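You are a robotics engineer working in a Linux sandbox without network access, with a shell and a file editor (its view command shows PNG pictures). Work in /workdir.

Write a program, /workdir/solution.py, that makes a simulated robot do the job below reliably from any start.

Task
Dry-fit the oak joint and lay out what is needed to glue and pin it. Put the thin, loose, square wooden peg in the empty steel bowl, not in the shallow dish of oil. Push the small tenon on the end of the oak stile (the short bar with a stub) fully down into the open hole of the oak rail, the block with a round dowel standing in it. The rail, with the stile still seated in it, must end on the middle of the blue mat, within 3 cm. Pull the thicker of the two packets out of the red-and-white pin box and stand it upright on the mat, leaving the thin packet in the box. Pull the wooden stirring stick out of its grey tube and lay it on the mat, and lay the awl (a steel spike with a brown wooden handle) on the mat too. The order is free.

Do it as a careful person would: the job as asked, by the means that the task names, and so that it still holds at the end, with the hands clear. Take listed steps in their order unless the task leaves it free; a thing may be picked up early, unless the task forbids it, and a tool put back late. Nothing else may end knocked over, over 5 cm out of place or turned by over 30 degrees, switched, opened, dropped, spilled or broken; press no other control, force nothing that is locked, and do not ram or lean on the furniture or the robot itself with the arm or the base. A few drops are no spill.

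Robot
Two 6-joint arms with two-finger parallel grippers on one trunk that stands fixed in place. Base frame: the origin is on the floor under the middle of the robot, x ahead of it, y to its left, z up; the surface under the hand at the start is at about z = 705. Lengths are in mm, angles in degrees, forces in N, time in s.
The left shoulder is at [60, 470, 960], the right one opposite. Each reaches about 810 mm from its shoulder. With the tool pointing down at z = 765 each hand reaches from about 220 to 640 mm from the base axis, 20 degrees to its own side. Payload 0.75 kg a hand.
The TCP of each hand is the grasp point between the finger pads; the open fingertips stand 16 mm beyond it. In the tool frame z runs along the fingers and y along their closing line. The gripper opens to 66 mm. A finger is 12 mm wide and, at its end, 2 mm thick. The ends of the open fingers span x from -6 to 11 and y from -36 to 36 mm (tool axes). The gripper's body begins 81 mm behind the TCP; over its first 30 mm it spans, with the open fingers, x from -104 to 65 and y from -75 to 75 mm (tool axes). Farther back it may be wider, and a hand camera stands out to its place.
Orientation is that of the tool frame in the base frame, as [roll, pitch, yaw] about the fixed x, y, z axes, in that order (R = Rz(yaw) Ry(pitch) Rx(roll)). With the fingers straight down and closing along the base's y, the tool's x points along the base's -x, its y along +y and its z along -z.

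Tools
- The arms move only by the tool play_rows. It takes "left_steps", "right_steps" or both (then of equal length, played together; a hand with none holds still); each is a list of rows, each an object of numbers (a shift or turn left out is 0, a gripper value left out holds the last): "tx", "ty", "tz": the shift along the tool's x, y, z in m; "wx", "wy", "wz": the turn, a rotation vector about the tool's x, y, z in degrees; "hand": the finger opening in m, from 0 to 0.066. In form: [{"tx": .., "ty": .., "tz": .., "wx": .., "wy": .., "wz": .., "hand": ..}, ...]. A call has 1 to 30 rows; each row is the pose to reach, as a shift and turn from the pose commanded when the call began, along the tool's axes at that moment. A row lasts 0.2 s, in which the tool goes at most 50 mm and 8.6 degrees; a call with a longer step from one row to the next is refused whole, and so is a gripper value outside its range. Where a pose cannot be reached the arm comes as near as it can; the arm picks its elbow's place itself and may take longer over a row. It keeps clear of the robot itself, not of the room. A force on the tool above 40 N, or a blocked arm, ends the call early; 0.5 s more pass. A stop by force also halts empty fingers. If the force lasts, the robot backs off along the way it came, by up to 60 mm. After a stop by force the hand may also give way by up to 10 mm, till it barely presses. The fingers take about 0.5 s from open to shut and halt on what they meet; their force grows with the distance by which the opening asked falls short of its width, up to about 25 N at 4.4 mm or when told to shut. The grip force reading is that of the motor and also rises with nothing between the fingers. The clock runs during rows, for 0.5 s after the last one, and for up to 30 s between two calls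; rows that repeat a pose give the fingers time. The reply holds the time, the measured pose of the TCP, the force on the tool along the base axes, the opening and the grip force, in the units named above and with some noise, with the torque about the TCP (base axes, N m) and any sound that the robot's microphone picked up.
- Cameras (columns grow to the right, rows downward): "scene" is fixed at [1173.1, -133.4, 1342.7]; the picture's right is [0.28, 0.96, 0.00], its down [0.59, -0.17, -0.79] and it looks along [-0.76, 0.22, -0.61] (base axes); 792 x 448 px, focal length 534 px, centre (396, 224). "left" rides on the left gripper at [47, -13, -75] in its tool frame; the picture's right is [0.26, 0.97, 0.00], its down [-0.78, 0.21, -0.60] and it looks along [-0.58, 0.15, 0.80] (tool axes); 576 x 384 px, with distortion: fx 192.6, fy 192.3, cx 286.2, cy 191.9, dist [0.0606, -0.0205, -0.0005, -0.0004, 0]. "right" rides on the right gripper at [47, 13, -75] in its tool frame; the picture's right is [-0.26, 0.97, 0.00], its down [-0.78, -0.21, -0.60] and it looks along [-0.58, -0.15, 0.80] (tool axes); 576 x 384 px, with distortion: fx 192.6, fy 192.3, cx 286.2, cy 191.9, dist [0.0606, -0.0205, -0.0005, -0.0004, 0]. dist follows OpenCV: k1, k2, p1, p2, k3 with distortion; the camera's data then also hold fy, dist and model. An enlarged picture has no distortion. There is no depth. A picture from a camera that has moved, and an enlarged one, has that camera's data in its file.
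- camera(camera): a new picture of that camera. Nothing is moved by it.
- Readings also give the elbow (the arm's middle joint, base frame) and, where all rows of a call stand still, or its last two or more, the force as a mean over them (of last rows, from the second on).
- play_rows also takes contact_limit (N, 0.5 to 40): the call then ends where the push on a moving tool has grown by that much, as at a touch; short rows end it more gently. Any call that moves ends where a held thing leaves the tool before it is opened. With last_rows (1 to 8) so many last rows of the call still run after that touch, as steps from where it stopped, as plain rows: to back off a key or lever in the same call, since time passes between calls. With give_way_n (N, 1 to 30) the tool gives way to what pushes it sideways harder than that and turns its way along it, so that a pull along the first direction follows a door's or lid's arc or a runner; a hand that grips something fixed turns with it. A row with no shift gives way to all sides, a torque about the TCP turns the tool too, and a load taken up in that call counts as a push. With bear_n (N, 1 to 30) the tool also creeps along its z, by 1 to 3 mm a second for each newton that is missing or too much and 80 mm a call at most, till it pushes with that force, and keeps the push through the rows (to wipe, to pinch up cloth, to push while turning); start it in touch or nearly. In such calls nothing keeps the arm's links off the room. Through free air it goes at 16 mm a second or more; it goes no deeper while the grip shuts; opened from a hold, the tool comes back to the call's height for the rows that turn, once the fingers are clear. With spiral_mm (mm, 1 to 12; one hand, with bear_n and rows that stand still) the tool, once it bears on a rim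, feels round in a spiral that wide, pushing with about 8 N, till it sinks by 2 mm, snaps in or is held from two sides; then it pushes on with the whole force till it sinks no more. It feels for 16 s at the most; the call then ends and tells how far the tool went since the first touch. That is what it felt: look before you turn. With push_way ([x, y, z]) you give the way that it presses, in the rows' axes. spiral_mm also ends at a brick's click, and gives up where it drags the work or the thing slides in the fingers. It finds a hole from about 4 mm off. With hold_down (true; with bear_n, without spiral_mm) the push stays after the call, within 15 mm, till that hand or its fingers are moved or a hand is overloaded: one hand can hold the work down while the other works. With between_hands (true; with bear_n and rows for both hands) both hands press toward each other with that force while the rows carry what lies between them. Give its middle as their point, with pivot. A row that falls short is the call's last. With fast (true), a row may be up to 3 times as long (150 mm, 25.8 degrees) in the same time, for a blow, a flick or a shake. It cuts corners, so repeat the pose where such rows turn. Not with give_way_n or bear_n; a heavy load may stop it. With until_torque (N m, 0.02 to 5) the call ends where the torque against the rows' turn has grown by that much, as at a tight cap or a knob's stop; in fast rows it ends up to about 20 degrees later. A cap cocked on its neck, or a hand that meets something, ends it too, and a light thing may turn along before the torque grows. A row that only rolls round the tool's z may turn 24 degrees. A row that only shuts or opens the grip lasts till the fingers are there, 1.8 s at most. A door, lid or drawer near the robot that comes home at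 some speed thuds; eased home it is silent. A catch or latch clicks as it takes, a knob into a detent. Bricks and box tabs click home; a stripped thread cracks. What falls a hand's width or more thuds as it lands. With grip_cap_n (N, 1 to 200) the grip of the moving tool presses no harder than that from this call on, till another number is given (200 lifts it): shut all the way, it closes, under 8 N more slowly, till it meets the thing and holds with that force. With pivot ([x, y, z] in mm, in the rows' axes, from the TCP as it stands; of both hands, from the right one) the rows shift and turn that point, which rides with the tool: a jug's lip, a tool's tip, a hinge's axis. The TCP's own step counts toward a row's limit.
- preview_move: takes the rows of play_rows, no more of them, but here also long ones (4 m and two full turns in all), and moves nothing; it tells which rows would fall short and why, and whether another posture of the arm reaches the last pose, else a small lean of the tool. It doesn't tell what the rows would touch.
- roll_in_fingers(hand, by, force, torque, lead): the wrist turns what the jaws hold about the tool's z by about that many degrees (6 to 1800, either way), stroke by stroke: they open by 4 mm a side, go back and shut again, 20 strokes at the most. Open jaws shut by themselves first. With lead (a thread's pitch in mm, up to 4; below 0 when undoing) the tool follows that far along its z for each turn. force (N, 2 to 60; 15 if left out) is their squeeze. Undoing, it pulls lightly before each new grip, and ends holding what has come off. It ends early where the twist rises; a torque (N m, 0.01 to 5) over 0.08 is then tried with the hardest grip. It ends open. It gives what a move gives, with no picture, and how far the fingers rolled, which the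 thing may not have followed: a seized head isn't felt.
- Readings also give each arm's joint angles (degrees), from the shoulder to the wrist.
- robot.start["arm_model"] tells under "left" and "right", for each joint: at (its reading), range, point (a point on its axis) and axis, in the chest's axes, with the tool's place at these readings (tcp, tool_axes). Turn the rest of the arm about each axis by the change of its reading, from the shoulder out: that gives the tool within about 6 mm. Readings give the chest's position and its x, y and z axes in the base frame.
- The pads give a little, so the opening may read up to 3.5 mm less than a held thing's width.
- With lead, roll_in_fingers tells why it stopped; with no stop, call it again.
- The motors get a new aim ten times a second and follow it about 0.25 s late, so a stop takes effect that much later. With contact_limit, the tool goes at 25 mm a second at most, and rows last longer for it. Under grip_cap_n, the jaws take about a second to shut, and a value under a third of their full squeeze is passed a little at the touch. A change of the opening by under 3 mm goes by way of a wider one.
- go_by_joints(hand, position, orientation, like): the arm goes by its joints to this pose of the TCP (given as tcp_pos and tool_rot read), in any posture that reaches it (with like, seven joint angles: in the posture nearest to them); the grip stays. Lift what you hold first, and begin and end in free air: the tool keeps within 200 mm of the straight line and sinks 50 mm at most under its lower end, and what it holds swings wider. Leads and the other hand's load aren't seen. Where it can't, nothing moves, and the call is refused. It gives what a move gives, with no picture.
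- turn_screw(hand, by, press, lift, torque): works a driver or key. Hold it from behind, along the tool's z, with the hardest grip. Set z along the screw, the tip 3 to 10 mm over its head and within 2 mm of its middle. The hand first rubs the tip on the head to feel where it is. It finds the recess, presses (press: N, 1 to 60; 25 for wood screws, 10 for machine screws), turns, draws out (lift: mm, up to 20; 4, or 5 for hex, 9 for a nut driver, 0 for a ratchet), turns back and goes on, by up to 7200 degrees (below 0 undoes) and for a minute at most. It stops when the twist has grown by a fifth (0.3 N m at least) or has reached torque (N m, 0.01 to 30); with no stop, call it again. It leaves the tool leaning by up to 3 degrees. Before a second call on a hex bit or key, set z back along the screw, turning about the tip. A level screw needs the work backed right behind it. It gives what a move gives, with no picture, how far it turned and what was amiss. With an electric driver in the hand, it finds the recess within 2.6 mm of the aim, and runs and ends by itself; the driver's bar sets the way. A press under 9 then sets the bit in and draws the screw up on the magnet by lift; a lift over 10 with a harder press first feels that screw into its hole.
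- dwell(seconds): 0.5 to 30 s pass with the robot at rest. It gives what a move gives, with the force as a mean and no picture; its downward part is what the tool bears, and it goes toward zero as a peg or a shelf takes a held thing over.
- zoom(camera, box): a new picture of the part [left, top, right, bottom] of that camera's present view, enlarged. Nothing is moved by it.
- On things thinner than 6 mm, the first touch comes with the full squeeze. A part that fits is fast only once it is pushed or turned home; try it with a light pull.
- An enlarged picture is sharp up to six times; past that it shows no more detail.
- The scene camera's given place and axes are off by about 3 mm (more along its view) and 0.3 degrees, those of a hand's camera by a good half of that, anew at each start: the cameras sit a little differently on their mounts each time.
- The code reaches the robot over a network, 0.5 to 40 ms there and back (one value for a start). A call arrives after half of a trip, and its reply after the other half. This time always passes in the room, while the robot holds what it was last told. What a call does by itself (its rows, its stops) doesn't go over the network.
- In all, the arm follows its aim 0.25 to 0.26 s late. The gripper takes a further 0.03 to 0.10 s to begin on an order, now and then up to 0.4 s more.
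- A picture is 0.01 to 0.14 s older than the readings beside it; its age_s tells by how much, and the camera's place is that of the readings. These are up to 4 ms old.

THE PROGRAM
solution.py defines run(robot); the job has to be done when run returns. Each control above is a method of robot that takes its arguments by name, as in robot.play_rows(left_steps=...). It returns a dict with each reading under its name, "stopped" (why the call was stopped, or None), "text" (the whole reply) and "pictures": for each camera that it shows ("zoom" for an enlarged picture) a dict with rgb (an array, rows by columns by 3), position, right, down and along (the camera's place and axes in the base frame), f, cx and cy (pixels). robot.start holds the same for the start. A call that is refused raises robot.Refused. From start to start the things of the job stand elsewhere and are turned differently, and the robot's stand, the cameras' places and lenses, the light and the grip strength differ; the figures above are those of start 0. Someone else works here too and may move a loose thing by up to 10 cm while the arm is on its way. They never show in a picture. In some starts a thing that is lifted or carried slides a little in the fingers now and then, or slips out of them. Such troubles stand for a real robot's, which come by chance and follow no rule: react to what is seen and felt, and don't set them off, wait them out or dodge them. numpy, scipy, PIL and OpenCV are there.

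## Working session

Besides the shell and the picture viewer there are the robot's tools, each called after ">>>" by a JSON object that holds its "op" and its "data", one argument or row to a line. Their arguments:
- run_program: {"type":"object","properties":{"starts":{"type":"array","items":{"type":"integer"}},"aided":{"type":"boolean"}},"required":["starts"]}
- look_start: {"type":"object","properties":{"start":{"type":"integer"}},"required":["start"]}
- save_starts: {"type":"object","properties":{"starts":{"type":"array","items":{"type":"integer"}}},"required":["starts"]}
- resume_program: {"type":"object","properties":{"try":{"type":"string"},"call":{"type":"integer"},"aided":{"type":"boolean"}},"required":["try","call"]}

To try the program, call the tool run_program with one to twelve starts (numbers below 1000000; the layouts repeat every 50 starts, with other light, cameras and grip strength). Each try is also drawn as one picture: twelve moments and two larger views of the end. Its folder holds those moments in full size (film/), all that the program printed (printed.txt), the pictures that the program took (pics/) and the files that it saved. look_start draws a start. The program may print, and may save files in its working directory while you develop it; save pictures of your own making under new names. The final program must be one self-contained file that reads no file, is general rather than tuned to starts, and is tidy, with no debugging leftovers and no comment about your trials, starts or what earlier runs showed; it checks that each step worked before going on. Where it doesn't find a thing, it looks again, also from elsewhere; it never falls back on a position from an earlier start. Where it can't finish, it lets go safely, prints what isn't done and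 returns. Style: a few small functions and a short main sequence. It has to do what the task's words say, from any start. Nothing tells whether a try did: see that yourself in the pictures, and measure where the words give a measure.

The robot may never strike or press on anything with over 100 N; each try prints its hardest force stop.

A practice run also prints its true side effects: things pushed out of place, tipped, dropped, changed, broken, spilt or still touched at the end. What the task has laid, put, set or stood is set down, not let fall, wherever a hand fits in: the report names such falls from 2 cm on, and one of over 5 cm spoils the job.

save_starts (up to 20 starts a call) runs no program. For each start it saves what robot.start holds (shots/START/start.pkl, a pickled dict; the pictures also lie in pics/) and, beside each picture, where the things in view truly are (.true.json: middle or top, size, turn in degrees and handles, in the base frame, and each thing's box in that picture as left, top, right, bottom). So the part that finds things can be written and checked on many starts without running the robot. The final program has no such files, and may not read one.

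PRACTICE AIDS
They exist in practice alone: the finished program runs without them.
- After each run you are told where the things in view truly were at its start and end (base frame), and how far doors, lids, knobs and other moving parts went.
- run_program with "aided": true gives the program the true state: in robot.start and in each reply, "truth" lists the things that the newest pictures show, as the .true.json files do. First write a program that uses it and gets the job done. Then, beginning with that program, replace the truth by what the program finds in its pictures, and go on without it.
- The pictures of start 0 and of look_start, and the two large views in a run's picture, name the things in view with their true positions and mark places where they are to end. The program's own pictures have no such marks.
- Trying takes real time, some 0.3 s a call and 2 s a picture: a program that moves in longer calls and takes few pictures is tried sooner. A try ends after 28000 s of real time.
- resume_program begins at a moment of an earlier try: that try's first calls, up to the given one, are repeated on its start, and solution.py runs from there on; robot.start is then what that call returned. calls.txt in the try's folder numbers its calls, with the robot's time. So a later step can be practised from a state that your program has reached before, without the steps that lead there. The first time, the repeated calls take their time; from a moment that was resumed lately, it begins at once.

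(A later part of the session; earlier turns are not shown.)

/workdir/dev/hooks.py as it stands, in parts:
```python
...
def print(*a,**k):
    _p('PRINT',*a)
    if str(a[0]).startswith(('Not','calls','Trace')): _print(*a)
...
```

```bash
cd /workdir; for d in runs/027_* runs/028_*; do echo "$d printed: [$(cat $d/printed.txt 2>/dev/null | head -3)]"; grep -n "go_by_joints" $d/calls.txt | awk '{printf "%s@%s ", $1, $2}'; echo; done; ls runs/028_start49 runs/028_start49/film; grep -vE "^[0-9]+ [0-9.]+ s (play_rows|zoom|camera|go_by_joints)$" runs/027_*/calls.txt runs/028_*/calls.txt | cut -c1-220 | head -30; cmp <(cat src/s*.py) solution.py && echo same
python3 - <<'E'
import cv2,glob,numpy as np,json
ims=[]
for d in sorted(glob.glob('runs/027_*')+glob.glob('runs/028_*')):
    f=sorted(glob.glob(d+'/pics/*.png'))[-2]
    im=cv2.resize(cv2.imread(f),(530,300),interpolation=cv2.INTER_AREA); cv2.putText(im,d[-2:],(6,24),0,.8,(0,0,255),2); ims.append(im)
ims+=[0*ims[0]]*2
cv2.imwrite('pics/ends.png',np.vstack([np.hstack(ims[i:i+3]) for i in(0,3,6,9)]))
E
```

```text
runs/027_start40 printed: []
1:1@1.0 2:2@1.7 4:4@6.1 6:6@10.5 15:15@51.1 20:20@71.0 138:138@249.3 206:206@367.5 240:240@428.8 273:273@486.5 309:309@548.8 
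runs/027_start41 printed: []
1:1@1.5 2:2@2.2 4:4@6.6 6:6@11.0 15:15@51.3 20:20@70.8 146:146@264.6 215:215@381.3 250:250@445.3 285:285@510.0 318:318@566.6 
runs/027_start42 printed: []
1:1@0.9 2:2@1.7 4:4@6.0 6:6@10.4 15:15@50.8 20:20@70.5 132:132@241.3 192:192@350.4 231:231@416.1 269:269@490.9 302:302@558.0 
runs/028_start43 printed: []
1:1@0.9 2:2@1.7 4:4@6.1 6:6@10.4 15:15@62.4 20:20@85.6 184:184@357.5 249:249@479.7 284:284@546.7 319:319@610.3 355:355@676.0 
runs/028_start44 printed: []
1:1@1.0 2:2@1.7 4:4@6.1 6:6@10.5 15:15@53.2 20:20@72.6 131:131@262.4 198:198@396.8 229:229@458.3 265:265@528.5 298:298@591.5 
runs/028_start45 printed: []
1:1@1.0 2:2@1.7 4:4@6.1 6:6@10.4 15:15@52.6 20:20@72.2 139:139@267.4 199:199@378.6 208:208@399.0 246:246@479.6 281:281@543.1 313:313@608.1 344:344@666.2 
runs/028_start46 printed: []
1:1@0.9 2:2@1.7 4:4@6.1 6:6@10.5 15:15@62.1 20:20@81.4 134:134@284.6 201:201@415.1 234:234@479.5 264:264@543.1 300:300@606.0 
runs/028_start47 printed: []
1:1@0.9 2:2@1.7 4:4@6.1 6:6@10.5 15:15@55.0 20:20@71.9 55:55@135.5 85:85@193.4 174:174@339.3 239:239@460.6 270:270@522.0 302:302@584.2 338:338@648.8 
runs/028_start48 printed: []
1:1@1.0 2:2@1.7 4:4@6.1 6:6@10.5 15:15@53.3 20:20@73.8 53:53@133.8 90:90@195.0 175:175@334.1 240:240@455.4 274:274@516.9 306:306@581.9 338:338@641.4 
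runs/028_start49 printed: []
1:1@0.9 2:2@1.7 4:4@6.0 6:6@10.3 15:15@53.6 20:20@70.1 142:142@271.1 210:210@395.0 225:225@414.0 261:261@475.3 296:296@538.3 330:330@599.2 
runs/028_start49:
calls.txt
film
film.png
pics
printed.txt
solution.py

runs/028_start49/film:
00_0s.png
01_53s.png
02_82s.png
03_109s.png
04_136s.png
05_179s.png
06_218s.png
07_276s.png
08_334s.png
09_415s.png
10_507s.png
11_599s.png
same
```

View /workdir/pics/ends.png

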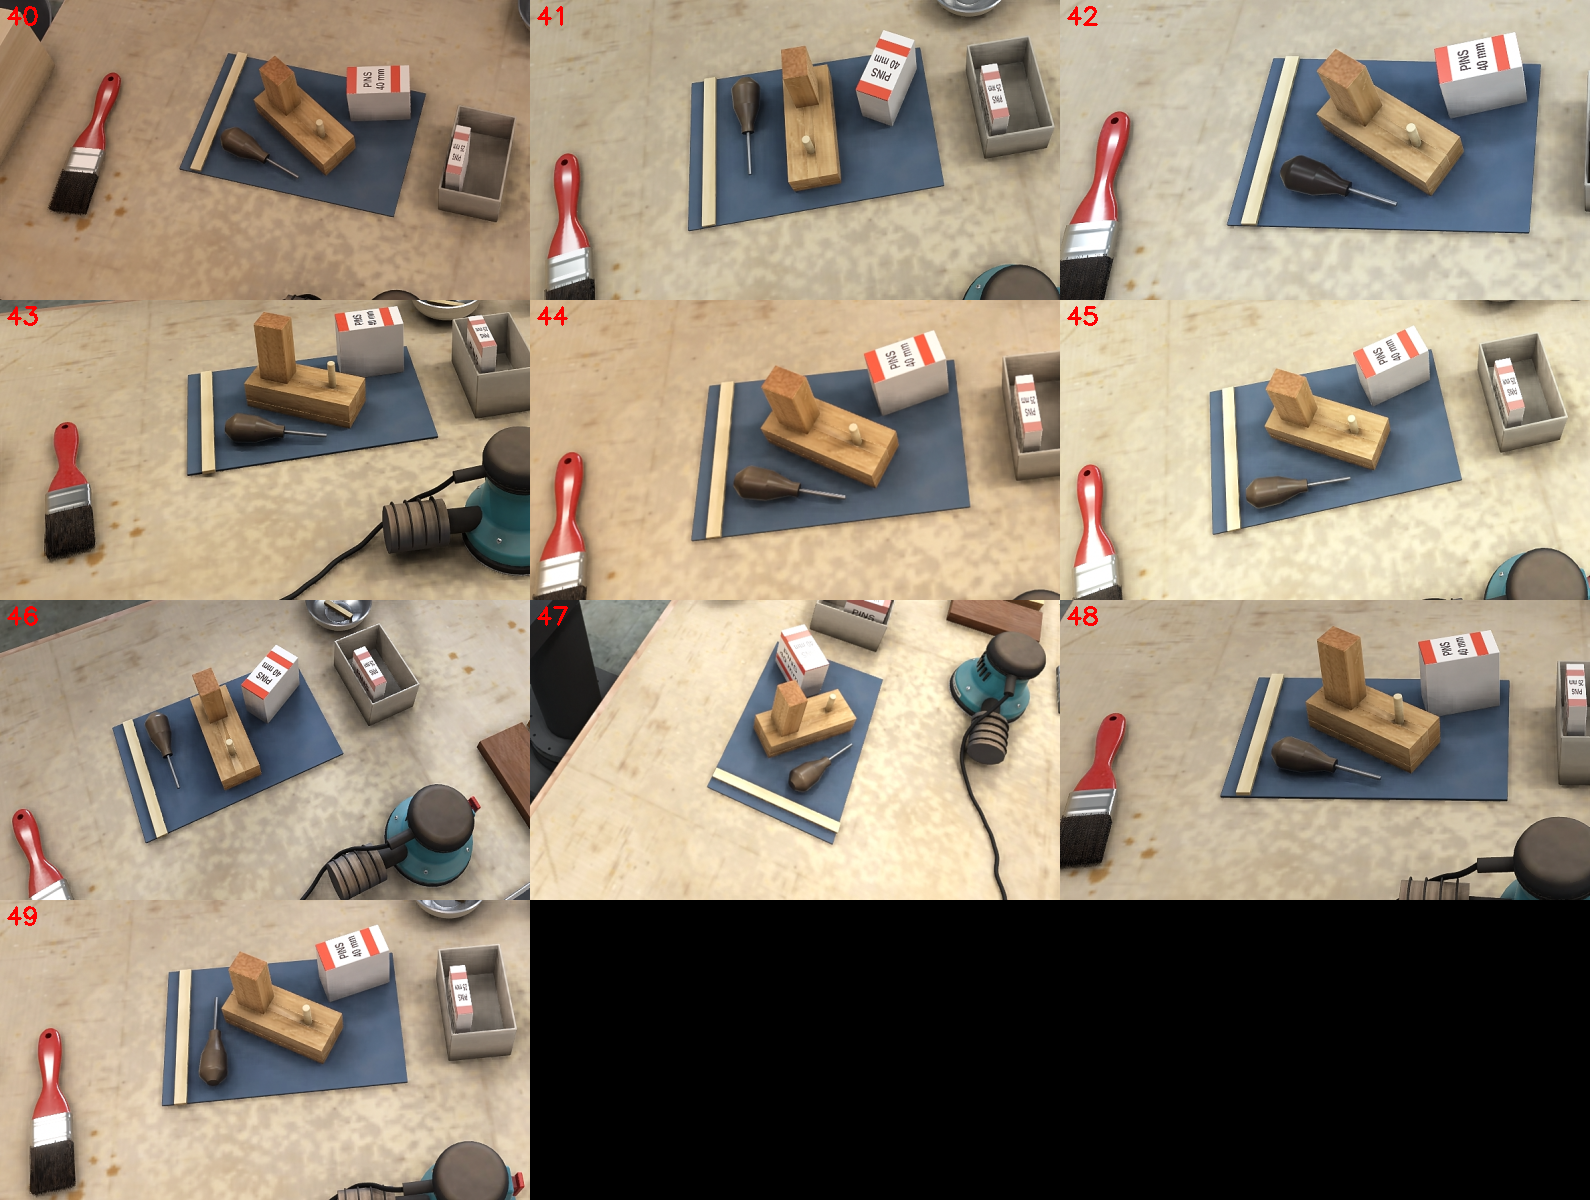

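View /workdir/runs/028_start49/film.png

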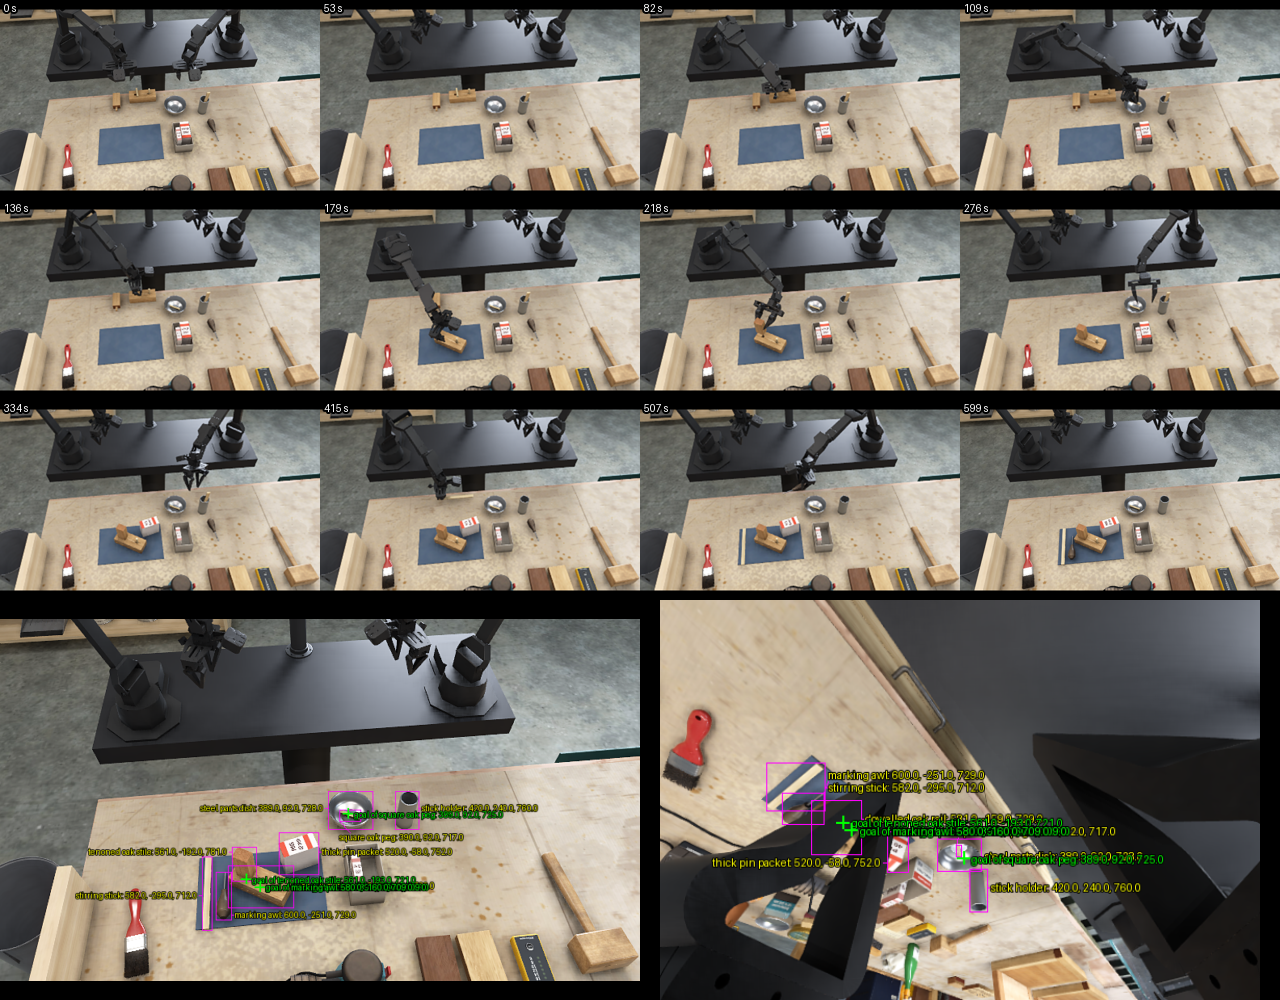

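```bash
cd /workdir; sed -n 200,222p runs/028_start45/calls.txt | tr '\n' ';'; echo; sed -n 211,236p runs/028_start49/calls.txt | tr '\n' ';'; echo; ls runs/028_start45/pics | head -4; ls runs/028_start45/pics/*.png | wc -l
python3 - <<'E'
import cv2,glob,numpy as np,re
def pics(d):
    C=[l.split() for l in open(d+'/calls.txt') if l[0].isdigit()]; C=[c for c in C if c[-1] in('zoom','camera')]
    F=[f for f in sorted(glob.glob(d+'/pics/*.png')) if '/000_' not in f]; print(d,len(C),len(F),F[0],C[0]); return list(zip([int(c[0]) for c in C][::-1],F[::-1]))[::-1]
ims=[]
for d,a,b in(('runs/028_start45',200,222),('runs/028_start49',211,238)):
    P=[p for p in pics(d) if a<=p[0]<=b][:10]
    for n,f in P:
        im=cv2.resize(cv2.imread(f),(320,200),interpolation=cv2.INTER_AREA); cv2.putText(im,f'{d[-2:]}:{n}',(4,18),0,.6,(0,0,255),2); ims.append(im)
    ims+=[0*ims[0]]*(-len(ims)%5)
for f in sorted(glob.glob('runs/027_start42/pics/*.png'))[-4:]: ims.append(cv2.resize(cv2.imread(f),(320,200),interpolation=cv2.INTER_AREA))
ims+=[0*ims[0]]*(-len(ims)%5)
cv2.imwrite('pics/checks.png',np.vstack([np.hstack(ims[i:i+5]) for i in range(0,len(ims),5)]))
E
```

```text
200 378.6 s zoom;201 378.6 s zoom;202 378.6 s zoom;203 378.7 s zoom;204 389.6 s play_rows;205 389.6 s camera;206 389.7 s zoom;207 398.3 s play_rows;208 399.0 s go_by_joints;209 402.8 s play_rows;210 402.8 s camera;211 402.8 s zoom;212 415.7 s play_rows;213 419.6 s play_rows;214 419.7 s camera;215 419.7 s zoom;216 419.7 s zoom;217 424.7 s play_rows;218 424.8 s zoom;219 424.8 s zoom;220 428.5 s play_rows;221 429.2 s play_rows;222 429.9 s play_rows;
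211 398.6 s play_rows;212 398.6 s camera;213 398.6 s zoom;214 398.6 s zoom;215 403.7 s play_rows;216 403.7 s zoom;217 403.8 s zoom;218 407.9 s play_rows;219 408.6 s play_rows;220 409.3 s play_rows;221 410.1 s play_rows;222 411.8 s play_rows;223 412.5 s play_rows;224 413.2 s play_rows;225 414.0 s go_by_joints;226 415.5 s play_rows;227 417.4 s play_rows;228 417.4 s camera;229 417.4 s zoom;230 417.4 s zoom;231 422.4 s play_rows;232 422.4 s zoom;233 422.4 s zoom;234 426.4 s play_rows;235 427.1 s play_rows;236 427.8 s play_rows;
000_left.json
000_left.png
000_right.json
000_right.png
163
runs/028_start45 160 160 runs/028_start45/pics/009_zoom.png ['7', '10.4', 's', 'zoom']
runs/028_start49 149 149 runs/028_start49/pics/009_zoom.png ['7', '10.3', 's', 'zoom']
```

View /workdir/pics/checks.png

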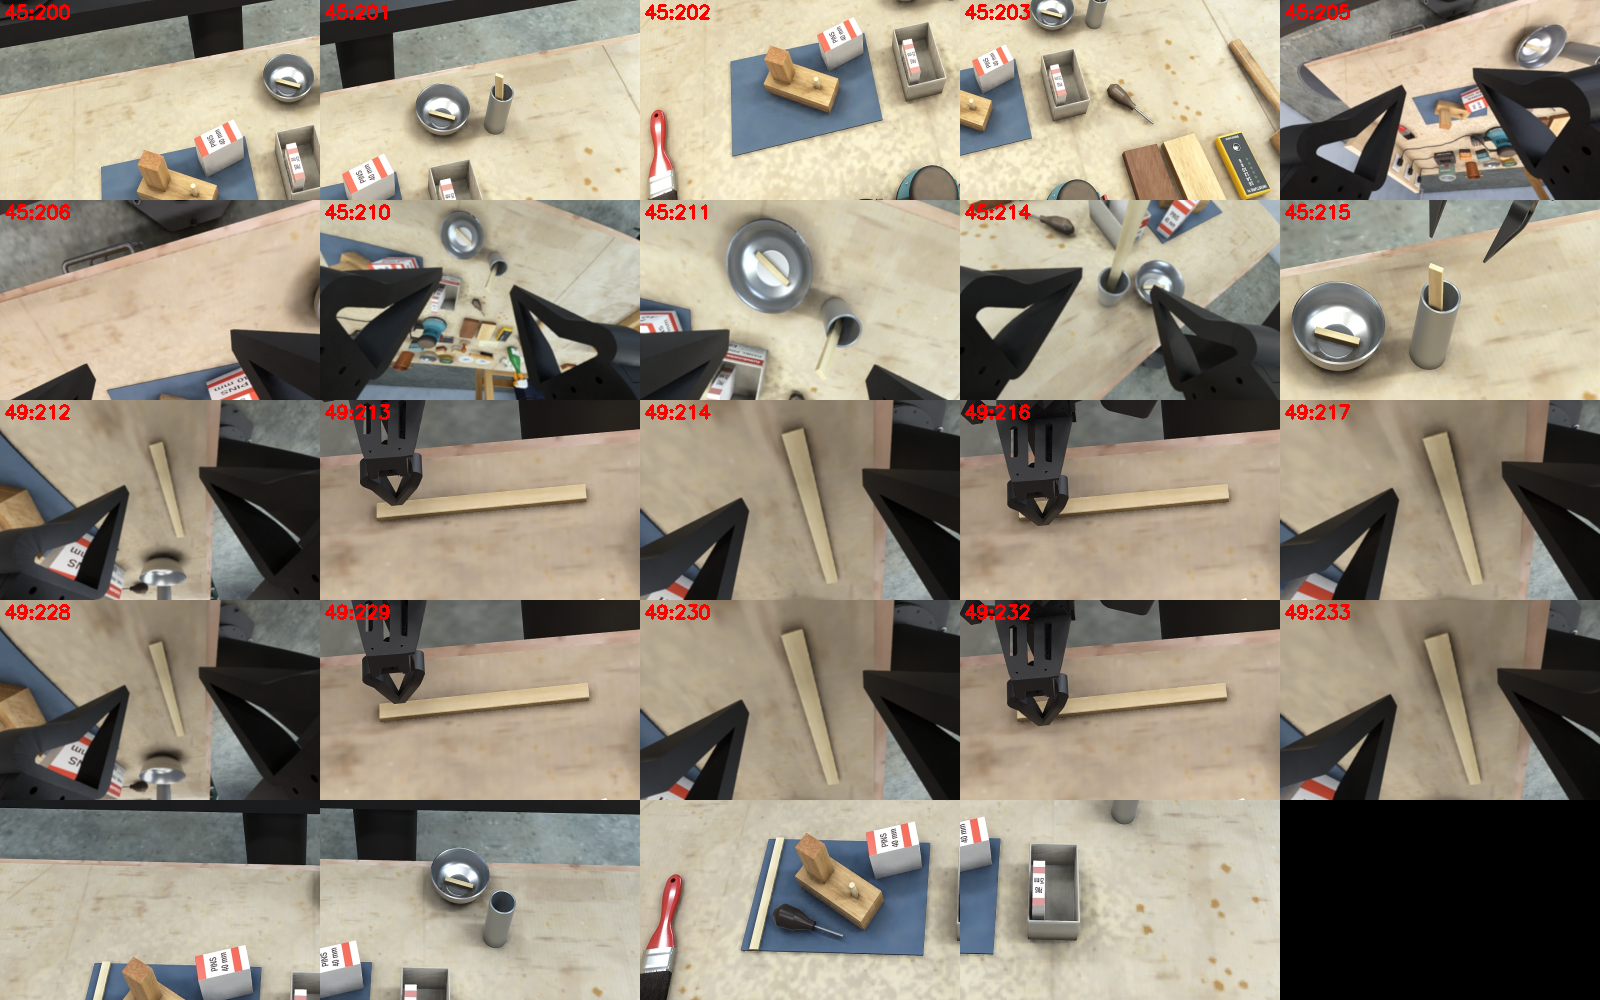

